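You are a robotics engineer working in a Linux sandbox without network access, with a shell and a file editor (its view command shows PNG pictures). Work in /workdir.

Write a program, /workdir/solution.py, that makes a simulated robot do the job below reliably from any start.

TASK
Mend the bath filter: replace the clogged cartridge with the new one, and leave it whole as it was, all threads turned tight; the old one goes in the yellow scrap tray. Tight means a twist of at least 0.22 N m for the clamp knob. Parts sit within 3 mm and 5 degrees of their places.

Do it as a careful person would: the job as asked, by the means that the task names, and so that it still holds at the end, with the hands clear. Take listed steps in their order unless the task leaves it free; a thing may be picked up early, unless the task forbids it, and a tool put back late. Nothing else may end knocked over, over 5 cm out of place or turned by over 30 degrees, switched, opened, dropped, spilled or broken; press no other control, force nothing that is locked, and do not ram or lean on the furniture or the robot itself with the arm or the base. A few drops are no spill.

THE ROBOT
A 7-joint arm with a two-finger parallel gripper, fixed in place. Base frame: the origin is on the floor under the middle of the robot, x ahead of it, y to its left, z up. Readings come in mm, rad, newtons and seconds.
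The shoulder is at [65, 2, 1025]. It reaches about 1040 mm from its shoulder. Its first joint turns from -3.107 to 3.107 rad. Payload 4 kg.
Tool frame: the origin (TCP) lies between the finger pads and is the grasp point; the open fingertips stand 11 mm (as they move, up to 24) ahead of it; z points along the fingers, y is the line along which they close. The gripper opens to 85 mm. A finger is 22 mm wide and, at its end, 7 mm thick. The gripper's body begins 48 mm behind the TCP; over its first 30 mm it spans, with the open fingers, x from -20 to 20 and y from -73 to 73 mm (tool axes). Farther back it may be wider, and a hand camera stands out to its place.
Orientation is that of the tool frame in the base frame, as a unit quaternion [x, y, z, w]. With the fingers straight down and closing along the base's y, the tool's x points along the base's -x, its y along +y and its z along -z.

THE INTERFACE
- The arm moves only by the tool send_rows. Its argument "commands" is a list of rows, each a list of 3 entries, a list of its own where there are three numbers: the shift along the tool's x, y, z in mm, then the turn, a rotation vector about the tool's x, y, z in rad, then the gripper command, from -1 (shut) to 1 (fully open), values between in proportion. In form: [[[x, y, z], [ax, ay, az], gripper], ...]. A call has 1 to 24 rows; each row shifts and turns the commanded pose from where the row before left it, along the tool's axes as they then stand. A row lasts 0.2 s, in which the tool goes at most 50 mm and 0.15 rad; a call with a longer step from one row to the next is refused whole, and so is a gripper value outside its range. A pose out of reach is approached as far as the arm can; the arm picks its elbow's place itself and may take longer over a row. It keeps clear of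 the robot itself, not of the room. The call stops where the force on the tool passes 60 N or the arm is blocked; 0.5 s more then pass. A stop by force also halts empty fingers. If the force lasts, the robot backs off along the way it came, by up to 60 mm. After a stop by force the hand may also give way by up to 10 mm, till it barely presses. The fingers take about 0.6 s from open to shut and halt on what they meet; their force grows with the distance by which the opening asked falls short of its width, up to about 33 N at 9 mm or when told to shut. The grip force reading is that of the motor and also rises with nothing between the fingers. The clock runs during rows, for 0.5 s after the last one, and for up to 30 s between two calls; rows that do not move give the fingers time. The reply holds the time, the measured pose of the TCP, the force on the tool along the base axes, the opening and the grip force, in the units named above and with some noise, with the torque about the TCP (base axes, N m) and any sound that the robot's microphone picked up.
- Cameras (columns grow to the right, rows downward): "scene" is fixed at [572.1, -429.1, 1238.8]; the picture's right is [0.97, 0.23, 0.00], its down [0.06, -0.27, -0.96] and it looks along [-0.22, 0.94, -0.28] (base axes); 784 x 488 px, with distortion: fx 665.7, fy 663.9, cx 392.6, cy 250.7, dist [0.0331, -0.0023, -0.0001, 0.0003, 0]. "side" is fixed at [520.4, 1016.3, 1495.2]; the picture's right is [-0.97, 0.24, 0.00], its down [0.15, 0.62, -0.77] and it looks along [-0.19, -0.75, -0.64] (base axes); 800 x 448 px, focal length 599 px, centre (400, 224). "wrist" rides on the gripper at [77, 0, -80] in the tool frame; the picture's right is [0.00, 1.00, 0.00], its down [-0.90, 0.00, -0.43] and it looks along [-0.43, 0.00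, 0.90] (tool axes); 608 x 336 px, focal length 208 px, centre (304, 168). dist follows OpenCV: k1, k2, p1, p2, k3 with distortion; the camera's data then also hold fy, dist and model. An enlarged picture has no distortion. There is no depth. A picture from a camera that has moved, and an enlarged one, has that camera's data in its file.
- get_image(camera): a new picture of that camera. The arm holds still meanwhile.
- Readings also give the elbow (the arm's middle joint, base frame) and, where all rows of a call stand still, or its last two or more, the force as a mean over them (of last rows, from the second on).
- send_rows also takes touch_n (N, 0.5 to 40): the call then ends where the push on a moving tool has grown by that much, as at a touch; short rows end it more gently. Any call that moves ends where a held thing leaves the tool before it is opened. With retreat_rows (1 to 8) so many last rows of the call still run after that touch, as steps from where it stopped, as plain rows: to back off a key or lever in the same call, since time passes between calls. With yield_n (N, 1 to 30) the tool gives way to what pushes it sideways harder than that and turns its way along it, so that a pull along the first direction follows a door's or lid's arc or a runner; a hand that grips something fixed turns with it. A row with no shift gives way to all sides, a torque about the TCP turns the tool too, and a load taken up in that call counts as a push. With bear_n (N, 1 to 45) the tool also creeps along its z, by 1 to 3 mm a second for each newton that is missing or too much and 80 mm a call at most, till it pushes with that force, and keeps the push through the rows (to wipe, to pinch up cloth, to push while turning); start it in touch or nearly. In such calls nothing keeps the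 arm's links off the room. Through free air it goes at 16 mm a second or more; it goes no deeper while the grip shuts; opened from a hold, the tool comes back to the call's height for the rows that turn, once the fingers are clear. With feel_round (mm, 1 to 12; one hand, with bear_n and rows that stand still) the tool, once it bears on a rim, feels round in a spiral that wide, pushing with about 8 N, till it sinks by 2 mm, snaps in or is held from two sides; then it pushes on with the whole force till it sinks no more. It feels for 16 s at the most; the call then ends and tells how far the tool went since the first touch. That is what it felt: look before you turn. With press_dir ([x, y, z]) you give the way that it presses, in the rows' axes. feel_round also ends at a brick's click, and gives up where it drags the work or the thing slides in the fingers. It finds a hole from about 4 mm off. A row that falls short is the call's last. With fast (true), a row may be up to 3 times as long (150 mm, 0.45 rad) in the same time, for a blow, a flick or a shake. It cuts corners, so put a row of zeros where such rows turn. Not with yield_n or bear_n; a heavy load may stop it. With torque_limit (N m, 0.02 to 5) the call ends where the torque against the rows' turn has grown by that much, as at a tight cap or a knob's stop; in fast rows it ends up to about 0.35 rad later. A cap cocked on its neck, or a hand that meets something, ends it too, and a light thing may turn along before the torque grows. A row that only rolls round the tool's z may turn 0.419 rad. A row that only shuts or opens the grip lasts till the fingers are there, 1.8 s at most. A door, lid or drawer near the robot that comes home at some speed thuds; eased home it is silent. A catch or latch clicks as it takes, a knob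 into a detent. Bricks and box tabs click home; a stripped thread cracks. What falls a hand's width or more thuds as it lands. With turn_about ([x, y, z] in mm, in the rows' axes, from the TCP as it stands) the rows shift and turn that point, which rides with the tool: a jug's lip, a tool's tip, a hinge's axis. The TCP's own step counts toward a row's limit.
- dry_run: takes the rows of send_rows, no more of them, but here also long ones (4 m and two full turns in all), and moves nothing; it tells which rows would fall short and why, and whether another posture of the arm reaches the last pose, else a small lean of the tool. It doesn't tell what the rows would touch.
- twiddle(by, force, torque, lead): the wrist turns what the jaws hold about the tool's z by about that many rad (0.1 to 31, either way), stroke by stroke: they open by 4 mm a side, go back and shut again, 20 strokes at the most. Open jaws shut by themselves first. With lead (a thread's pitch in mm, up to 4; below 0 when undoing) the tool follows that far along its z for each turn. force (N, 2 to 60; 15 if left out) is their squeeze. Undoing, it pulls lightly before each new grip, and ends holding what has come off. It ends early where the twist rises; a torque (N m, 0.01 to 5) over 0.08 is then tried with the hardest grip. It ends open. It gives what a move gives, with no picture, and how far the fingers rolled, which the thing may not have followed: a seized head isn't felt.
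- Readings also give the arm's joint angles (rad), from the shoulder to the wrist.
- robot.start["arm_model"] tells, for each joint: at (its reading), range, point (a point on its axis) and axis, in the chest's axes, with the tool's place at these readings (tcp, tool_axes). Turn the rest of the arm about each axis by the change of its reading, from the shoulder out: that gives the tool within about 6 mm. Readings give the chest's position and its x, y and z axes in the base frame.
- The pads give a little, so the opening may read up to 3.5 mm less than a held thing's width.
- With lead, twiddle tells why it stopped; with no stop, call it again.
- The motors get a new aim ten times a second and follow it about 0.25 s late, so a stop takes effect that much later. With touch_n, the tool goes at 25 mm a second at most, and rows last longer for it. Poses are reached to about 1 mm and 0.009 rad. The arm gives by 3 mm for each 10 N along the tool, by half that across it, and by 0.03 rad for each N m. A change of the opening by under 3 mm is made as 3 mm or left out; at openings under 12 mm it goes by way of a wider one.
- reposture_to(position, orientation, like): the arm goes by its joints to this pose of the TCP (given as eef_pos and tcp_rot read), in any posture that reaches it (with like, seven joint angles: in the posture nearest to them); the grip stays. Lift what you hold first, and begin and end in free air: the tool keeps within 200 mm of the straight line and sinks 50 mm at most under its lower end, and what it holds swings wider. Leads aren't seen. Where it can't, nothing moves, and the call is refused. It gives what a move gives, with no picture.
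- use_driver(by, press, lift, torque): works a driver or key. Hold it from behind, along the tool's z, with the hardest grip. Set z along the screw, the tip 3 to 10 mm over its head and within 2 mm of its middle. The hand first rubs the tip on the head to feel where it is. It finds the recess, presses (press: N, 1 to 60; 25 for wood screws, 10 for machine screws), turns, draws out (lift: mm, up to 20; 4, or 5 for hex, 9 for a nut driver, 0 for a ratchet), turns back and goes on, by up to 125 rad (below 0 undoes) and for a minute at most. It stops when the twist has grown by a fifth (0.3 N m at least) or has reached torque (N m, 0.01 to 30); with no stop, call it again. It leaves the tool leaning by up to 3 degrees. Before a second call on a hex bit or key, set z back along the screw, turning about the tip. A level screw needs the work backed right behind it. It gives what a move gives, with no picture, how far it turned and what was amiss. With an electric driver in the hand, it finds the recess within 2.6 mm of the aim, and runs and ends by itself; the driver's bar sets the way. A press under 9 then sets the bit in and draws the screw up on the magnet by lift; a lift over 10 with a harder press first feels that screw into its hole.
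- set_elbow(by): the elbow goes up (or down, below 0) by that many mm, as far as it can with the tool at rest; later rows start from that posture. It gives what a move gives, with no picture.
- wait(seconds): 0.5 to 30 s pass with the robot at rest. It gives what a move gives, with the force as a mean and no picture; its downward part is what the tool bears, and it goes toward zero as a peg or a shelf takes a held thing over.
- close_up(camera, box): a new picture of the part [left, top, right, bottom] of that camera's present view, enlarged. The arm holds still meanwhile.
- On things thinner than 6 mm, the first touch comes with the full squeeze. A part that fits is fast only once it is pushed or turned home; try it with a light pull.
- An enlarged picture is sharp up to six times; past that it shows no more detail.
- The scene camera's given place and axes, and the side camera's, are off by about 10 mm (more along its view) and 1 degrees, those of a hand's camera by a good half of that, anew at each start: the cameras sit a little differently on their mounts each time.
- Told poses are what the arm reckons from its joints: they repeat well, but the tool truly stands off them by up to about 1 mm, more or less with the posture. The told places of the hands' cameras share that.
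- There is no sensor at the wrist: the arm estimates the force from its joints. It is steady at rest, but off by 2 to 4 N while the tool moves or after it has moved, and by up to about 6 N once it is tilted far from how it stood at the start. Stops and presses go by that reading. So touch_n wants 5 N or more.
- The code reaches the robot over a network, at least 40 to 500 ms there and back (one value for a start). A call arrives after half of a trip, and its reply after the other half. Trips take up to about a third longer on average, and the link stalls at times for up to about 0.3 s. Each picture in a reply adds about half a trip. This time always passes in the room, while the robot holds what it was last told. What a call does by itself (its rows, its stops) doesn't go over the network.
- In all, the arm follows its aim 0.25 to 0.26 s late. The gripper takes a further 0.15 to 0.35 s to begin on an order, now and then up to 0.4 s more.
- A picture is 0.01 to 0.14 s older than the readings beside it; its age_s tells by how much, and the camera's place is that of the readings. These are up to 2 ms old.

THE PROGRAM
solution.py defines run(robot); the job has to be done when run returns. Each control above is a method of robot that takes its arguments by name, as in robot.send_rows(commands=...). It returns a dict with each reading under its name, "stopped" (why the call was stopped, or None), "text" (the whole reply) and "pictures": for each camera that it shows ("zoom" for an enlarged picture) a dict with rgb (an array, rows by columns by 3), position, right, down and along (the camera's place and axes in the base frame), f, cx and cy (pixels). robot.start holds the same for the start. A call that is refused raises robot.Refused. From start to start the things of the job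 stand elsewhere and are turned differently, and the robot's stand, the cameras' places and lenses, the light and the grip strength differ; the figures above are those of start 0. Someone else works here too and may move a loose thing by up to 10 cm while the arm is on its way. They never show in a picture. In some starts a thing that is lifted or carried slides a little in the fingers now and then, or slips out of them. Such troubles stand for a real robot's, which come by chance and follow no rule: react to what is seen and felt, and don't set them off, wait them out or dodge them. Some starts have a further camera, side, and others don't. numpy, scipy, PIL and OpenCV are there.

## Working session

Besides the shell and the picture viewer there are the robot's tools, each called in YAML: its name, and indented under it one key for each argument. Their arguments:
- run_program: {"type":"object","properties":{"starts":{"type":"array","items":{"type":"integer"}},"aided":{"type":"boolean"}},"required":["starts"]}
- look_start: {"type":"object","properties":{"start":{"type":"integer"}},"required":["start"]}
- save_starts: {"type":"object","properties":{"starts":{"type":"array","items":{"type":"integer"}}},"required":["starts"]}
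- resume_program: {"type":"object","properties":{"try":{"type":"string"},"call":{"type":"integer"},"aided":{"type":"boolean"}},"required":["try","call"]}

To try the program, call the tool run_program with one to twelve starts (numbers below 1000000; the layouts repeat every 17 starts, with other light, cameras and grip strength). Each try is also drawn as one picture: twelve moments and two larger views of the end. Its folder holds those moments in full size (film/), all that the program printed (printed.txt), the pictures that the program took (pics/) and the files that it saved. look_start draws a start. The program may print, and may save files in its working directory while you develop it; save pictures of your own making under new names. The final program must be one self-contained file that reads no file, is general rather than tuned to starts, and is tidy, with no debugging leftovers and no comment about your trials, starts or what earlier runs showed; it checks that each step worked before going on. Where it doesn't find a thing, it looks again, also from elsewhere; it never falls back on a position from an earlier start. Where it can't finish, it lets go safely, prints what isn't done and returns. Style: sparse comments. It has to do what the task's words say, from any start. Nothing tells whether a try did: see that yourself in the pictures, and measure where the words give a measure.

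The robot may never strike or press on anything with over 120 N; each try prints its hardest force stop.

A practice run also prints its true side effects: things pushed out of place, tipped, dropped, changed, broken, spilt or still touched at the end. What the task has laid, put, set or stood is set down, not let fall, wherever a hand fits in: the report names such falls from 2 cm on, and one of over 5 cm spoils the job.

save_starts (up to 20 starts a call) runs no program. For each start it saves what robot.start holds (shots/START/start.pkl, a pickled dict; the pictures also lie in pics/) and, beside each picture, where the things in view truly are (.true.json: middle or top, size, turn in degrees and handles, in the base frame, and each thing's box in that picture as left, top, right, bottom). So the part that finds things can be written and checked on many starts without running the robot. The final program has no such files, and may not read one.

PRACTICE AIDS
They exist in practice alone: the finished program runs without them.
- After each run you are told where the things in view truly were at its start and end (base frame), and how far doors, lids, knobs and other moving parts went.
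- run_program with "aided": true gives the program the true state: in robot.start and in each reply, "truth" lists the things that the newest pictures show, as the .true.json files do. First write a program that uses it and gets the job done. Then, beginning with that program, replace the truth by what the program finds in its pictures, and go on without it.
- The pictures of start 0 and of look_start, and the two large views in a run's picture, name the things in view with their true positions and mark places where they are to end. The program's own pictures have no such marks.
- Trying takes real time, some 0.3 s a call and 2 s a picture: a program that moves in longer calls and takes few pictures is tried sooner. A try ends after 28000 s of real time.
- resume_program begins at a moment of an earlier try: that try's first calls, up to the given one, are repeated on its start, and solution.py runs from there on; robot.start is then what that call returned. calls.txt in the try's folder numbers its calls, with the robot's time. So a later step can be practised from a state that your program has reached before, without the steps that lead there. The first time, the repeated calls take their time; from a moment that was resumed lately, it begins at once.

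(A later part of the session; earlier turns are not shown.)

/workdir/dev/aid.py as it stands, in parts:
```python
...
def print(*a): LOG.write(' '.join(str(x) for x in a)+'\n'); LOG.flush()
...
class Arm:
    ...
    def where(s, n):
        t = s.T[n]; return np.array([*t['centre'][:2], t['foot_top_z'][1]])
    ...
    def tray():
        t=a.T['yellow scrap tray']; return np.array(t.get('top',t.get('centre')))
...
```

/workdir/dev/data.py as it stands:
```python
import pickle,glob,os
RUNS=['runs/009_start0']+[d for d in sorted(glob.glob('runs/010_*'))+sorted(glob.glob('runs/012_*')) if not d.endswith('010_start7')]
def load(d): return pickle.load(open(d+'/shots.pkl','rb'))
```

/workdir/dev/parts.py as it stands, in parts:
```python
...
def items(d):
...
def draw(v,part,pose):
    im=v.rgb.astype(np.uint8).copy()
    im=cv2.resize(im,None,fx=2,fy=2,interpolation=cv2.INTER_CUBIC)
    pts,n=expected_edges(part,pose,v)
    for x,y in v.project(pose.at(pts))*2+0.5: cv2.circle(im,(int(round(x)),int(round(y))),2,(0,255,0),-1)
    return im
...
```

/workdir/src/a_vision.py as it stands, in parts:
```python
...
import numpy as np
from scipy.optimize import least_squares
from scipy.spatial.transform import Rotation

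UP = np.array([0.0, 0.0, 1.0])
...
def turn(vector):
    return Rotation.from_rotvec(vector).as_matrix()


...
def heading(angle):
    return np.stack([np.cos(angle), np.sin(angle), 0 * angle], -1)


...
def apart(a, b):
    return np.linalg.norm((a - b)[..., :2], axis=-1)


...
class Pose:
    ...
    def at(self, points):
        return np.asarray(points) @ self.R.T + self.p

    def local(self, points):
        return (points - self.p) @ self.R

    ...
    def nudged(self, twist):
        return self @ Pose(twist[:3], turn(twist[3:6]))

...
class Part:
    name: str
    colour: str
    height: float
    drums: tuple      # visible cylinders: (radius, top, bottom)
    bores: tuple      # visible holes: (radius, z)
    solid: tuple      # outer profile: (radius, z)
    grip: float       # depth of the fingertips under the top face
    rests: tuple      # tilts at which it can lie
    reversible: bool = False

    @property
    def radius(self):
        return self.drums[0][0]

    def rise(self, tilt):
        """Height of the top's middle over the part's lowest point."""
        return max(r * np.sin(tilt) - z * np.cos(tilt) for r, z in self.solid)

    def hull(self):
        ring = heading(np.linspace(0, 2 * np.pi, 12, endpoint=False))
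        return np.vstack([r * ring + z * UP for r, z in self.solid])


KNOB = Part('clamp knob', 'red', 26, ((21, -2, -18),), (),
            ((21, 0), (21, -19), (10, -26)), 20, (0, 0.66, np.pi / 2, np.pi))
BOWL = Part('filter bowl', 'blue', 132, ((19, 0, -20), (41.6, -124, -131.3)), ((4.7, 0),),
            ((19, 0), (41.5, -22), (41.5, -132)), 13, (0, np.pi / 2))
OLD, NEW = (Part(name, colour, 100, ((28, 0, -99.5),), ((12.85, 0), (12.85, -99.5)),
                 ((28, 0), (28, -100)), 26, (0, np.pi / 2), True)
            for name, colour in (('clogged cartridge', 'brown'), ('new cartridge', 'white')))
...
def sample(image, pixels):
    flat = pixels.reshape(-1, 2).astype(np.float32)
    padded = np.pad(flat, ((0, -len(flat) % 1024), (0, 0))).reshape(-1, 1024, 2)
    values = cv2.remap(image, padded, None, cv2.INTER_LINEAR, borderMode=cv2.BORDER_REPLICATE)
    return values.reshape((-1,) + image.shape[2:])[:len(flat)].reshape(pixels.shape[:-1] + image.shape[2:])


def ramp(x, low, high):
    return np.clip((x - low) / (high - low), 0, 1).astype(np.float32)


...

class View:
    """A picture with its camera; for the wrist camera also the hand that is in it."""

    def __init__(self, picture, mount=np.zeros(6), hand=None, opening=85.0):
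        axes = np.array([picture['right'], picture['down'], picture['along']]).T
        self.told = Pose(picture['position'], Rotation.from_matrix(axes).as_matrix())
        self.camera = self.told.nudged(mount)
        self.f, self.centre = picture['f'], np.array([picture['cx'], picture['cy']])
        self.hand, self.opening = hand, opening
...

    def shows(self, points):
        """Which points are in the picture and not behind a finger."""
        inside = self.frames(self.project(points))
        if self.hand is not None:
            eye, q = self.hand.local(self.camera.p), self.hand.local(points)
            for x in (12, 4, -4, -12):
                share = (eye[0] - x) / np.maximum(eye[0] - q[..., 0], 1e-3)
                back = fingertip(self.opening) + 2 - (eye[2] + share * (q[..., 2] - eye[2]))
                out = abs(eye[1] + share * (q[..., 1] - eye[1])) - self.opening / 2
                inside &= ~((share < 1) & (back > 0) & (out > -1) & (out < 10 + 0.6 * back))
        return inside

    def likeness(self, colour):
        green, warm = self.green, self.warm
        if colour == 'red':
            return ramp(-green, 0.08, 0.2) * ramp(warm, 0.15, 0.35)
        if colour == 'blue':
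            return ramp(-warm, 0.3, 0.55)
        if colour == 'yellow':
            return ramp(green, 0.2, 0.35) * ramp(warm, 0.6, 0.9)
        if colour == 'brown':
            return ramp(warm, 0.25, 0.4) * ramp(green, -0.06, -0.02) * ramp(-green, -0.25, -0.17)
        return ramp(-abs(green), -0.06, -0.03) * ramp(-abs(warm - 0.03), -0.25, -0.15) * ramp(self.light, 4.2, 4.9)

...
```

```bash
cd /workdir; python - <<'E'
import sys,pickle,numpy as np
sys.path[:0]=['dev','src']
for i in range(17):
    s=pickle.load(open(f'shots/{i}/start.pkl','rb'))
    print(i,[(k,c['rgb'].shape[:2],round(c['f']),'dist' in c) for k,c in s['pictures'].items()], s['eef_pos'], s['chest position'])
print({k:v for k,v in s['pictures']['scene'].items() if k!='rgb'})
from data import *
S=load(RUNS[0]); print({k:(v if k!='rgb' else v.shape) for k,v in S[1]['cam'].items()})
E
cat runs/018_start0/printed.txt | cut -c1-700 | head; grep -h "stopped" runs/012_start7/log.txt | cut -c150-500 | head -5; cat runs/016_start0/printed.txt | cut -c1-250 | tail -30
```

```text
0 [('scene', (488, 784), 666, True), ('wrist', (336, 608), 208, False), ('side', (448, 800), 599, False)] [376.6, -3.0, 1208.0] [-0.0, 0.1, 1024.7]
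1 [('scene', (488, 784), 666, True), ('wrist', (336, 608), 208, False), ('side', (448, 800), 514, False)] [370.3, -63.8, 1158.7] [-0.0, 0.1, 1024.8]
2 [('scene', (488, 784), 496, True), ('wrist', (336, 608), 208, False), ('side', (448, 800), 572, False)] [430.6, 161.0, 1180.2] [0.1, -0.1, 1024.8]
3 [('scene', (488, 784), 636, True), ('wrist', (336, 608), 208, False), ('side', (448, 800), 470, False)] [341.9, 156.8, 1169.7] [0.1, -0.1, 1024.8]
4 [('scene', (488, 784), 666, True), ('wrist', (336, 608), 208, False), ('side', (448, 800), 502, False)] [154.7, 406.1, 1084.3] [-0.0, 0.2, 1024.8]
5 [('scene', (488, 784), 666, True), ('wrist', (336, 608), 208, False), ('side', (448, 800), 615, False)] [87.7, 366.2, 1121.0] [-0.1, -0.0, 1024.9]
6 [('scene', (488, 784), 557, True), ('wrist', (336, 608), 208, False), ('side', (448, 800), 615, False)] [371.3, 271.0, 1135.5] [-0.1, 0.0, 1024.7]
7 [('scene', (488, 784), 620, True), ('wrist', (336, 608), 208, False), ('side', (448, 800), 517, False)] [376.4, 13.7, 1183.0] [-0.0, -0.0, 1024.7]
8 [('scene', (488, 784), 660, True), ('wrist', (336, 608), 208, False), ('side', (448, 800), 591, False)] [63.5, 371.0, 1117.1] [-0.0, -0.0, 1024.9]
9 [('scene', (488, 784), 559, True), ('wrist', (336, 608), 208, False), ('side', (448, 800), 615, False)] [392.5, 239.1, 1170.3] [-0.1, 0.1, 1024.9]
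10 [('scene', (488, 784), 516, True), ('wrist', (336, 608), 208, False), ('side', (448, 800), 604, False)] [259.0, 272.9, 1111.8] [0.0, 0.1, 1024.6]
11 [('scene', (488, 784), 666, True), ('wrist', (336, 608), 208, False), ('side', (448, 800), 615, False)] [375.8, -24.7, 1198.0] [0.1, 0.1, 1024.6]
12 [('scene', (488, 784), 666, True), ('wrist', (336, 608), 208, False), ('side', (448, 800), 477, False)] [334.4, 172.7, 1142.0] [0.0, 0.1, 1024.7]
13 [('scene', (488, 784), 628, True), ('wrist', (336, 608), 208, False), ('side', (448, 800), 534, False)] [308.9, 214.9, 1200.7] [0.1, 0.2, 1024.8]
14 [('scene', (488, 784), 581, True), ('wrist', (336, 608), 208, False), ('side', (448, 800), 615, False)] [369.4, -71.7, 1197.7] [0.0, -0.0, 1024.8]
15 [('scene', (488, 784), 666, True), ('wrist', (336, 608), 208, False), ('side', (448, 800), 486, False)] [375.9, 14.0, 1168.2] [-0.0, 0.0, 1024.9]
16 [('scene', (488, 784), 636, True), ('wrist', (336, 608), 208, False), ('side', (448, 800), 568, False)] [334.7, 172.3, 1176.6] [-0.1, -0.0, 1024.9]
{'position': array([ 472.5, -502. , 1198.6]), 'right': array([0.9882, 0.1529, 0.    ]), 'down': array([ 0.0408, -0.2634, -0.9638]), 'along': array([-0.1474,  0.9525, -0.2666]), 'f': 635.7, 'cx': 392.6, 'cy': 250.7, 'fy': 634.0, 'dist': array([ 0.0331, -0.0023, -0.0001,  0.0003,  0.    ]), 'model': 'radial', 'age_s': 0.082}
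{'position': array([ 522.2,  482.7, 1167.5]), 'right': array([ 0.7211, -0.6929,  0.0027]), 'down': array([-0.6922, -0.7202,  0.0469]), 'along': array([-0.0306, -0.0357, -0.9989]), 'f': 1128.7, 'cx': 306.7, 'cy': 16.3, 'age_s': 0.119, 'rgb': (336, 608, 3)}
{'stopped': None, 'time': 30.8, 'eef_pos': [494.7, 452.7, 957.6], 'tcp_rot': [0.991, -0.13, -0.001, 0.001], 'force': [-0.2, -0.9, 2.4], 'wrist_torque': [0.09, -0.04, 0.19], 'opening': 58.0, 'gripper_force': 0.1, 'joint angles': [0.852, 0.848, 0.131, 0.84, -0.099, 1.461, -1.016], 'elbow': [271.8, 234.0, 1303.0], 'chest position': [-0.0, 0.1, 1024.7], 'chest axes': [[1.0, 0.0, 0.0], [0.0, 1.0, 0.0], [0.0, 0.0, 1.0]], '2.50 times; it has an f, cx and cy of its own': '', 'arm_model': {'at': [1.97065, -0.50946, 1.17688, 1.34129, 0.50684, 1.95861, 2.50874], 'range': [[-3.05433, 3.05433], [-2.19911, 2.19911], [-3.05433, 3.05433], [0.03491, 2.53073], [-3.05433, 3.05433], [-2.04204, 2.04204], [-3.054
{'stopped': None, 'text': 'every row is in reach', 'every row is in reach': '', 'truth': [{'name': 'new cartridge', 'centre': [600.0, 332.0, 810.0], 'size': [56.0, 56.0, 100.0], 'yaw': 74.0, 'tilt': 0, 'foot_top_z': [760.0, 860.0]}, {'name': 'filter bowl', 'centre': [495.0, 453.0, 862.0], 'size': [80.0, 80.0, 132.0], 'yaw': -45.0, 'tilt': 0, 'foot_top_z': [796.0, 928.0]}, {'name': 'clamp knob', 'centre': [495.0, 453.0, 941.0], 'size': [42.0, 42.0, 26.0], 'yaw': -45.0, 'tilt': 0, 'foot_top_z': [928.0, 954.0]}, {'name': 'clogged cartridge', 'centre': [495.0, 453.0, 854.0], 'size': [56.0, 56.0, 100.0], 'yaw': -45.0, 'tilt': 0, 'foot_top_z': [804.0, 904.0]}, {'name': 'yellow scrap tray', 'top': 
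{'stopped': None, 'text': 'every row is in reach', 'every row is in reach': '', 'truth': [{'name': 'new cartridge', 'centre': [600.0, 332.0, 810.0], 'size': [56.0, 56.0, 100.0], 'yaw': 74.0, 'tilt': 0, 'foot_top_z': [760.0, 860.0]}, {'name': 'filter bowl', 'centre': [495.0, 453.0, 862.0], 'size': [80.0, 80.0, 132.0], 'yaw': -45.0, 'tilt': 0, 'foot_top_z': [796.0, 928.0]}, {'name': 'clamp knob', 'centre': [495.0, 453.0, 941.0], 'size': [42.0, 42.0, 26.0], 'yaw': -45.0, 'tilt': 0, 'foot_top_z': [928.0, 954.0]}, {'name': 'clogged cartridge', 'centre': [495.0, 453.0, 854.0], 'size': [56.0, 56.0, 100.0], 'yaw': -45.0, 'tilt': 0, 'foot_top_z': [804.0, 904.0]}, {'name': 'yellow scrap tray', 'top': 
{'stopped': None, 'text': 'would fall short: row 1, 2 (row 1: joint 6, 7 at its end (1 is at the shoulder); short by 9.0 mm and 0.541 rad; another posture of the arm reaches the last pose)', 'would fall short': 'row 1, 2 (row 1: joint 6, 7 at its end (1 is at the shoulder); short by 9.0 mm and 0.541 rad; another posture of the arm reaches the last pose)', 'truth': [{'name': 'new cartridge', 'centre': [600.0, 332.0, 810.0], 'size': [56.0, 56.0, 100.0], 'yaw': 74.0, 'tilt': 0, 'foot_top_z': [760.0, 860.0]}, {'name': 'filter bowl', 'centre': [495.0, 453.0, 862.0], 'size': [80.0, 80.0, 132.0], 'yaw': -45.0, 'tilt': 0, 'foot_top_z': [796.0, 928.0]}, {'name': 'clamp knob', 'centre': [495.0, 453.0,
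 -0.3] {'stopped': "stopped in row 1: the force on the tool changed by as much as was asked; the commanded pose now lies on the row's line, as far along as the tool got", 'stopped in row 1': "the force on the tool changed by as much as was asked; the commanded pose now lies on the row's line, as far along as the tool got"}
, -0.47] {'stopped': "stopped in row 1: the force on the tool changed by as much as was asked; the commanded pose now lies on the row's line, as far along as the tool got", 'stopped in row 1': "the force on the tool changed by as much as was asked; the commanded pose now lies on the row's line, as far along as the tool got"}
, -0.34] {'stopped': "stopped in row 1: the force on the tool changed by as much as was asked; the commanded pose now lies on the row's line, as far along as the tool got", 'stopped in row 1': "the force on the tool changed by as much as was asked; the commanded pose now lies on the row's line, as far along as the tool got"}
.26] {'stopped': "stopped in row 1: the force on the tool changed by as much as was asked; the commanded pose now lies on the row's line, as far along as the tool got", 'stopped in row 1': "the force on the tool changed by as much as was asked; the commanded pose now lies on the row's line, as far along as the tool got"}
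0.25] {'stopped': "stopped in row 2: the force on the tool changed by as much as was asked; the commanded pose now lies on the row's line, as far along as the tool got", 'stopped in row 2': "the force on the tool changed by as much as was asked; the commanded pose now lies on the row's line, as far along as the tool got"}
step 957.8 F [-2.0, -3.6, 16.9] 40.4 j7 0.653 None {} [[-45.0, -65.0], (0.21, 0.09)]
step 956.9 F [-1.5, -3.4, 16.9] 40.4 j7 0.548 None {} [[-45.0, -71.0], (0.24, 0.08)]
step 955.8 F [-0.4, -3.9, 15.0] 40.4 j7 0.44 None {} [[-45.0, -78.0], (0.33, 0.15)]
step 954.8 F [-2.8, -3.2, 11.6] 40.8 j7 0.332 None {} [[-45.0, -83.0], (0.42, 0.14)]
step 954.3 F [-2.0, -4.6, 13.8] 40.8 j7 0.22 None {} [[-45.0, -88.0], (0.46, 0.18)]
step 953.0 F [0.5, -1.3, 11.6] 41.6 j7 0.105 None {} [[-45.0, -89.0], (0.34, 0.14)]
step 952.2 F [-0.3, -0.5, 9.3] 41.6 j7 -0.007 None {} [[-45.0, -90.0], (0.09, 0.18)]
step 951.2 F [-1.6, 0.7, 9.0] 41.2 j7 -0.134 None {} [[-45.0, -90.0], (0.23, 0.14)]
step 950.7 F [0.1, 0.6, 7.8] 40.4 j7 -0.246 None {} [[-45.0, -90.0], (0.35, 0.14)]
step 949.8 F [1.1, 1.9, 4.9] 41.2 j7 -0.347 None {} [[-45.0, -91.0], (0.46, 0.14)]
step 947.7 F [0.4, 0.0, 4.4] 41.6 j7 -0.463 None {} [[-45.0, -92.0], (0.17, 0.15)]
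step 946.3 F [-3.9, 0.9, 5.0] 41.6 j7 -0.578 None {} [[-45.0, -92.0], (0.1, 0.1)]
step 944.7 F [-1.9, 3.0, 1.6] 40.8 j7 -0.696 None {} [[-45.0, -92.0], (-0.11, 0.13)]
step 944.3 F [-3.4, 0.9, 2.0] 40.4 j7 -0.784 None {} [[-45.0, -92.0], (0.3, 0.18)]
step 943.9 F [-1.0, 1.3, 1.0] 41.2 j7 -0.902 None {} [[-47.0, -94.0], (0.3, 0.11)]
step 945.0 F [-1.4, 3.0, 0.0] 41.6 j7 -1.012 None {} [[-48.0, -95.0], (0.26, 0.18)]
step 945.2 F [-1.1, 3.3, 2.6] 41.6 j7 -1.129 None {} [[-49.0, -96.0], (0.12, 0.16)]
step 945.4 F [-1.6, 4.7, 2.3] 40.8 j7 -1.246 None {} [[-49.0, -96.0], (-0.19, 0.11)]
step 945.4 F [0.0, 8.2, 2.0] 40.4 j7 -1.347 None {} [[-50.0, -97.0], (0.38, 0.08)]
step 945.3 F [2.3, 7.7, 2.5] 40.8 j7 -1.459 None {} [[-52.0, -99.0], (0.48, 0.09)]
step 945.3 F [2.0, 10.0, 0.9] 40.8 j7 -1.581 None {} [[-52.0, -100.0], (0.29, 0.05)]
step 945.7 F [1.1, 9.8, 1.0] 40.0 j7 -1.689 None {} [[-54.0, -101.0], (0.35, 0.05)]
step 947.2 F [1.8, 10.8, 0.2] 39.2 j7 -1.798 None {} [[-56.0, -103.0], (0.34, 0.06)]
step 947.8 F [1.4, 12.0, 1.0] 37.6 j7 -1.911 None {} [[-55.0, -102.0], (0.26, 0.02)]
step 948.6 F [1.5, 12.8, 1.4] 35.6 j7 -2.026 None {} [[-55.0, -103.0], (0.33, 0.02)]
step 952.7 F [-1.3, 15.5, 5.8] 0.0 j7 -2.135 None {} [[-49.0, -96.0], (0.09, 0.01)]
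step 952.1 F [-1.0, 14.5, 6.3] 0.0 j7 -2.246 None {} [[-48.0, -95.0], (0.06, 0.01)]
step 951.8 F [-1.5, 15.8, 4.5] 0.0 j7 -2.358 None {} [[-48.0, -95.0], (0.09, 0.01)]
step 948.8 F [-1.1, 8.6, -3.9] 0.0 j7 -2.464 stopped in row 2: the held thing left the tool; the commanded pose is now the measured one {} [[-48.0, -95.0], (0.18, 0.01)]
step 949.0 F [0.0, 9.3, -4.4] 0.0 j7 -2.571 None {} [[-48.0, -95.0], (0.05, 0.01)]
```

```bash
cd /workdir; python - <<'E'
import re
s=open('src/a_vision.py').read()
s=s.replace("from scipy.optimize import least_squares\n","")
s=s.replace("""    grip: float       # depth of the fingertips under the top face
""","""    width: float      # where it is gripped
    grip: float       # depth of the pads under the top face
""")
s=s.replace("((21, 0), (21, -19), (10, -26)), 20,","((21, 0), (21, -19), (10, -26)), 42, 11,")
s=s.replace("((19, 0), (41.5, -22), (41.5, -132)), 13,","((19, 0), (41.5, -22), (41.5, -132)), 38, 8,")
s=s.replace("((28, 0), (28, -100)), 26,","((28, 0), (28, -100)), 56, 16,")
old=s[s.index("class View:"):s.index("    def shows(self")]
new='''class Lens:
    def __init__(self, camera, picture):
        self.camera, self.f = camera, picture['f']
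        self.centre, self.size = np.array([picture['cx'], picture['cy']]), np.array(picture['rgb'].shape[1::-1])

    def project(self, points, camera=None):
        q = (camera or self.camera).local(points)
        return q[..., :2] / np.maximum(q[..., 2:], 1) * self.f + self.centre - 0.5

    def at_depth(self, pixel, depth):
        return self.camera.at(np.r_[(pixel + 0.5 - self.centre) / self.f, 1] * depth)

    def scale(self, points):
        """Pixels per mm."""
        return self.f / np.maximum(self.camera.local(points)[..., 2], 1)

    def frames(self, pixels):
        return np.all((pixels > 2) & (pixels < self.size - 3), -1)

    def box(self, point, radius):
        """The part of the picture that shows a ball round the point."""
        half = self.size / 2 * np.clip(2 * radius * self.scale(point) / self.size[1], 1 / 6, 0.98)
        middle = np.clip(self.project(point), half, self.size - half)
        return [int(x) for x in np.r_[middle - half, middle + half]]


def camera_of(picture):
    axes = np.array([picture['right'], picture['down'], picture['along']]).T
    return Pose(picture['position'], Rotation.from_matrix(axes).as_matrix())


class View(Lens):
    """A picture with its camera; for the wrist camera also the hand that is in it."""

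    def __init__(self, picture, mount=np.zeros(6), hand=None, opening=85.0):
        self.told = camera_of(picture)
        super().__init__(self.told.nudged(mount), picture)
        self.hand, self.opening = hand, opening
        self.rgb = cv2.GaussianBlur(np.asarray(picture['rgb'], np.float32), (0, 0), 1.0)
        r, g, b = cv2.split(np.log(self.rgb + 10))
        self.light, self.green, self.warm = (r + g + b) / 3, g - (r + b) / 2, r - b

'''
s=s.replace(old,new)
s=s.replace("return ramp(-warm, 0.3, 0.55)","return ramp(-warm, 0.2, 0.45)")
open('src/a_vision.py','w').write(s)
E
cat > src/b_bench.py <<'E'


def red_patches(view):
    """Where the knob's top would be for each compact red patch, ranged by the patch's size."""
    count, _, stats, centres = cv2.connectedComponentsWithStats(np.uint8(view.likeness('red') > 0.5))
    for (_, _, width, height, area), centre in zip(stats[1:], centres[1:]):
        if area > max(60, 0.55 * width * height) and max(width, height) < 2 * min(width, height):
            yield view.at_depth(centre, view.f * 43 / width) + 10 * UP


def has_blue_under(view, top):
    pixels = view.project(top - np.arange(25, 165, 4.0)[:, None] * UP)
    return np.sum(sample(view.likeness('blue'), pixels) * view.frames(pixels)) > 1.5


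# ---------------------------------------------------------------- the bench

CELL = 4.0
KNOB_TOP, STUD_TOP, BASE_TOP, TRAY_TOP = 194, 180, 36, 35
SEATS = {KNOB: KNOB_TOP, BOWL: 168, OLD: 144, NEW: 144}
TRAY_HALF = np.array([75.0, 70.0])


def grown(image, by):
    size = 2 * int(np.ceil(by / CELL)) + 1
    return cv2.dilate(image, cv2.getStructuringElement(cv2.MORPH_ELLIPSE, (size, size)))


class Bench:
    """A map of the bench round the filter's foot, and where the parts were last seen."""

    def __init__(self, foot):
        self.foot, self.z = foot, foot[2]
        steps = np.arange(-700, 700, CELL)
        self.points = foot + np.stack(np.meshgrid(steps, steps, [0]), -1)[:, :, 0]
        self.bare = np.zeros(self.points.shape[:2], bool)
        self.pale = self.bare.copy()
        self.tray = None
        self.poses = {part: self.seat(part) for part in (KNOB, BOWL, OLD)}

    def seat(self, part):
        return Pose(self.foot + SEATS[part] * UP)

    def on_stud(self, pose):
        return apart(pose.p, self.foot) < 15 and pose.tilt < 0.3

    def in_tray(self, part, pose):
        return np.all(abs(self.tray.local(pose.at(part.hull()))[:, :2]) < TRAY_HALF + 4)

    def cells(self, points):
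        index = np.round((points[..., :2] - self.points[0, 0, :2]) / CELL).astype(np.int32)
        return np.clip(index, 0, len(self.points) - 1)

    def lookup(self, grid, points):
        index = self.cells(points)
        return grid[index[..., 1], index[..., 0]]

    def flatten(self, view, image, height=0):
        """The picture laid onto the map, 0 where the camera doesn't see it."""
        points = self.points + height * UP
        return sample(image, view.project(points)) * view.shows(points)

    def bare_in(self, view):
        """Which cells have the colour that prevails round the filter."""
        green, warm, light = (self.flatten(view, c) for c in (view.green, view.warm, view.light))
        distance = apart(self.points, self.foot)
        around = (light > 0) & (distance > 100) & (distance < 220)
        return ((abs(green - np.median(green[around])) < 0.05) & (abs(warm - np.median(warm[around])) < 0.2)
                & (light > np.median(light[around]) - 0.7))

    def note(self, view):
        self.bare |= cv2.medianBlur(np.uint8(self.bare_in(view)), 5) > 0
        self.pale |= self.flatten(view, view.likeness('white')) > 0.3

    def find_tray(self, view, near, radius):
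        """The yellow rectangle of the tray's size that stands out best, or None."""
        yellow = self.flatten(view, view.likeness('yellow'), TRAY_TOP / 2)
        other = self.flatten(view, ramp(view.green, 0, 0.04) * ramp(-view.warm, -0.3, -0.2), TRAY_TOP / 2)
        steps = np.arange(-120, 121, CELL)
        window = np.stack(np.meshgrid(steps, steps, [0]), -1)[:, :, 0]
        best, merit = None, 0.35
        for yaw in np.radians(np.arange(0, 180, 6)):
            out = np.max(abs(window @ turn(yaw * UP))[..., :2] - TRAY_HALF, -1)
            kernel = np.float32(1.0 * (out < 4) - 1.0 * (out >= 4) * (out < 24)) / np.sum(out < 4)
            rating = cv2.filter2D(yellow - 0.5 * other, -1, kernel) * (apart(self.points, near) < radius)
            if rating.max() > merit:
                best, merit = Pose(self.points.reshape(-1, 3)[rating.argmax()], turn(yaw * UP)), rating.max()
        return best

    def relief(self, without=None):
        """The height of what stands on each cell."""
        heights = np.float32(np.where(self.bare, 0, np.where(self.pale, 15, 45)))

        def stamp(points, draw=cv2.fillConvexPoly):
            mask = np.zeros_like(heights)
            draw(mask, cv2.convexHull(self.cells(points)), float(points[:, 2].max() - self.z))
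            np.maximum(heights, mask, out=heights)

        ring = heading(np.linspace(0, 2 * np.pi, 16, endpoint=False))
        if self.tray:
            corners = self.tray.at([[x * TRAY_HALF[0], y * TRAY_HALF[1], TRAY_TOP] for x in (-1, 1) for y in (-1, 1)])
            heights[apart(self.points, self.tray.p) < 130] = 0
            stamp(corners, lambda mask, hull, z: cv2.polylines(mask, [hull], True, z, 2))
        if without not in self.poses or not self.on_stud(self.poses[without]):
            stamp(self.foot + 8 * ring + STUD_TOP * UP)
        for part, pose in self.poses.items():
            if part is not without:
                stamp(pose.at(part.hull()))
        return heights + self.z

    def clear_away(self, part):
        """Mark as bare the patch that a part covers or hides."""
        self.bare |= (apart(self.points, self.poses[part].p) < 60) & (apart(self.points, self.foot) > 105)

    def free_spots(self, part):
        """Places to stand a part on, the roomiest near the filter first."""
        relief = self.relief(part)
        room = cv2.distanceTransform(np.uint8(self.bare & (relief == self.z)), cv2.DIST_L2, 5) * CELL
        tall = cv2.distanceTransform(np.uint8(relief < self.z + 50), cv2.DIST_L2, 5) * CELL
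        rating = (np.minimum(room, 85) + 0.5 * np.minimum(tall, 150) - 0.08 * apart(self.points, self.foot)
                  - np.maximum(apart(self.points, SHOULDER) - 620, 0) - np.maximum(400 - apart(self.points, SHOULDER), 0))
        rating[room < part.radius + 15] = -np.inf
        for _ in range(5):
            if np.isfinite(rating.max()):
                spot = self.points.reshape(-1, 3)[rating.argmax()]
                rating[apart(self.points, spot) < 60] = -np.inf
                yield spot
E
cat > dev/findtest.py <<'E'
import sys,pickle,json,numpy as np
sys.path[:0]=['dev','src']
exec(open('src/a_vision.py').read()+open('src/b_bench.py').read())
SHOULDER=np.array([65,2,1025.])
np.set_printoptions(suppress=True,linewidth=170)
for i in range(17):
    s=pickle.load(open(f'shots/{i}/start.pkl','rb'))
    T={t['name']:t for t in json.load(open(f'shots/{i}/pics/000_scene.true.json'))['things']}
    k=np.array(T['clamp knob']['centre'])+[0,0,13]
    for c in s['pictures']:
        v=View(s['pictures'][c])
        print(i,c,[(np.round(p-k),has_blue_under(v,p)) for p in red_patches(v) if np.linalg.norm(p-SHOULDER)<1100])
E
python dev/findtest.py
```

```text
0 scene [(array([ 107., -629.,  233.]), np.False_), (array([-6., -0.,  5.]), np.True_)]
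0 wrist [(array([ -68., -143.,  114.]), np.True_)]
0 side [(array([ 6., 31., 26.]), np.True_)]
1 scene [(array([-63.,  78.,  58.]), np.True_)]
1 wrist [(array([ -54., -104.,   87.]), np.True_)]
1 side [(array([ 31., -32.,  57.]), np.True_)]
2 scene [(array([-87.,  76.,  36.]), np.True_)]
2 wrist [(array([-9.,  5., -1.]), np.True_)]
2 side [(array([10., -5.,  7.]), np.True_), (array([ 385., -142.,  196.]), np.False_)]
3 scene [(array([ 162., -555.,  271.]), np.False_), (array([-15.,  -1.,   7.]), np.True_), (array([ 428.,   83., -199.]), np.False_)]
3 wrist [(array([-34., -15.,  37.]), np.True_)]
3 side [(array([ 170., -515., -252.]), np.False_), (array([180., 392., 171.]), np.False_), (array([ 13.,  -6., -18.]), np.True_)]
4 scene [(array([ 210., -820.,  248.]), np.False_), (array([ -4., -12.,  12.]), np.True_)]
4 wrist []
4 side [(array([ 22., -27.,  38.]), np.True_)]
5 scene [(array([  58., -520.,  162.]), np.False_), (array([  6., -14.,   8.]), np.True_)]
5 wrist [(array([10., -4.,  3.]), np.True_)]
5 side [(array([  38.,  -89., -103.]), np.True_)]
6 scene [(array([-45.,  38.,  25.]), np.True_), (array([-545.,  281.,   77.]), np.False_)]
6 wrist [(array([-7., -8., 29.]), np.True_)]
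6 side [(array([-17.,   8.,  -2.]), np.True_)]
7 scene [(array([  29., -568.,  194.]), np.False_), (array([  3., -52.,  20.]), np.True_)]
7 wrist [(array([-64., -70.,  78.]), np.True_)]
7 side [(array([-456.,   90.,  515.]), np.False_), (array([-19.,  19.,  34.]), np.True_)]
8 scene [(array([ 229., -609.,  229.]), np.False_), (array([-23.,  17.,  -6.]), np.True_)]
8 wrist []
8 side [(array([-2.,  0.,  1.]), np.True_), (array([ 405., -288., -449.]), np.False_)]
9 scene [(array([357.,  18., 170.]), np.False_), (array([ 46., -66.,  44.]), np.True_)]
9 wrist [(array([-15.,  -8.,  17.]), np.True_), (array([-96., 140., 227.]), np.False_)]
9 side [(array([-84., 100., 286.]), np.False_), (array([-10.,  25.,  15.]), np.True_)]
10 scene [(array([-54.,  44.,  24.]), np.True_)]
10 wrist [(array([-48., -15.,  37.]), np.True_)]
10 side [(array([-8., -6.,  2.]), np.True_)]
11 scene [(array([-720.,   61.,   88.]), np.False_), (array([  -2., -399.,   79.]), np.True_)]
11 wrist [(array([-79., -91.,  86.]), np.True_)]
11 side [(array([ 73., -56.,  81.]), np.True_)]
12 scene [(array([ 108., -841.,  298.]), np.False_), (array([ 20., -59., -16.]), np.True_)]
12 wrist [(array([-33.,  -9.,  37.]), np.True_)]
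12 side [(array([ 28., -13.,  18.]), np.True_)]
13 scene [(array([ 210., -513.,  239.]), np.False_), (array([ 1., 15., -4.]), np.True_)]
13 wrist [(array([-27.,  -9.,  20.]), np.True_)]
13 side [(array([-1.,  8.,  3.]), np.True_)]
14 scene []
14 wrist [(array([ -81., -121.,   95.]), np.True_)]
14 side [(array([  33., -456.,  554.]), np.False_), (array([402.,  86., 147.]), np.False_), (array([-6., -9.,  6.]), np.True_)]
15 scene [(array([-170., -507.,  264.]), np.True_), (array([ -8., -45.,  14.]), np.True_), (array([ 245., -230.,   15.]), np.False_)]
15 wrist [(array([-56., -54.,  58.]), np.True_)]
15 side [(array([-16.,  38.,  24.]), np.True_)]
16 scene [(array([  84., -567.,  197.]), np.False_), (array([  3., -44.,  10.]), np.True_), (array([ 507.,  182., -240.]), np.False_)]
16 wrist [(array([-15., -21.,  42.]), np.True_)]
16 side [(array([15., 30., 35.]), np.True_)]
```

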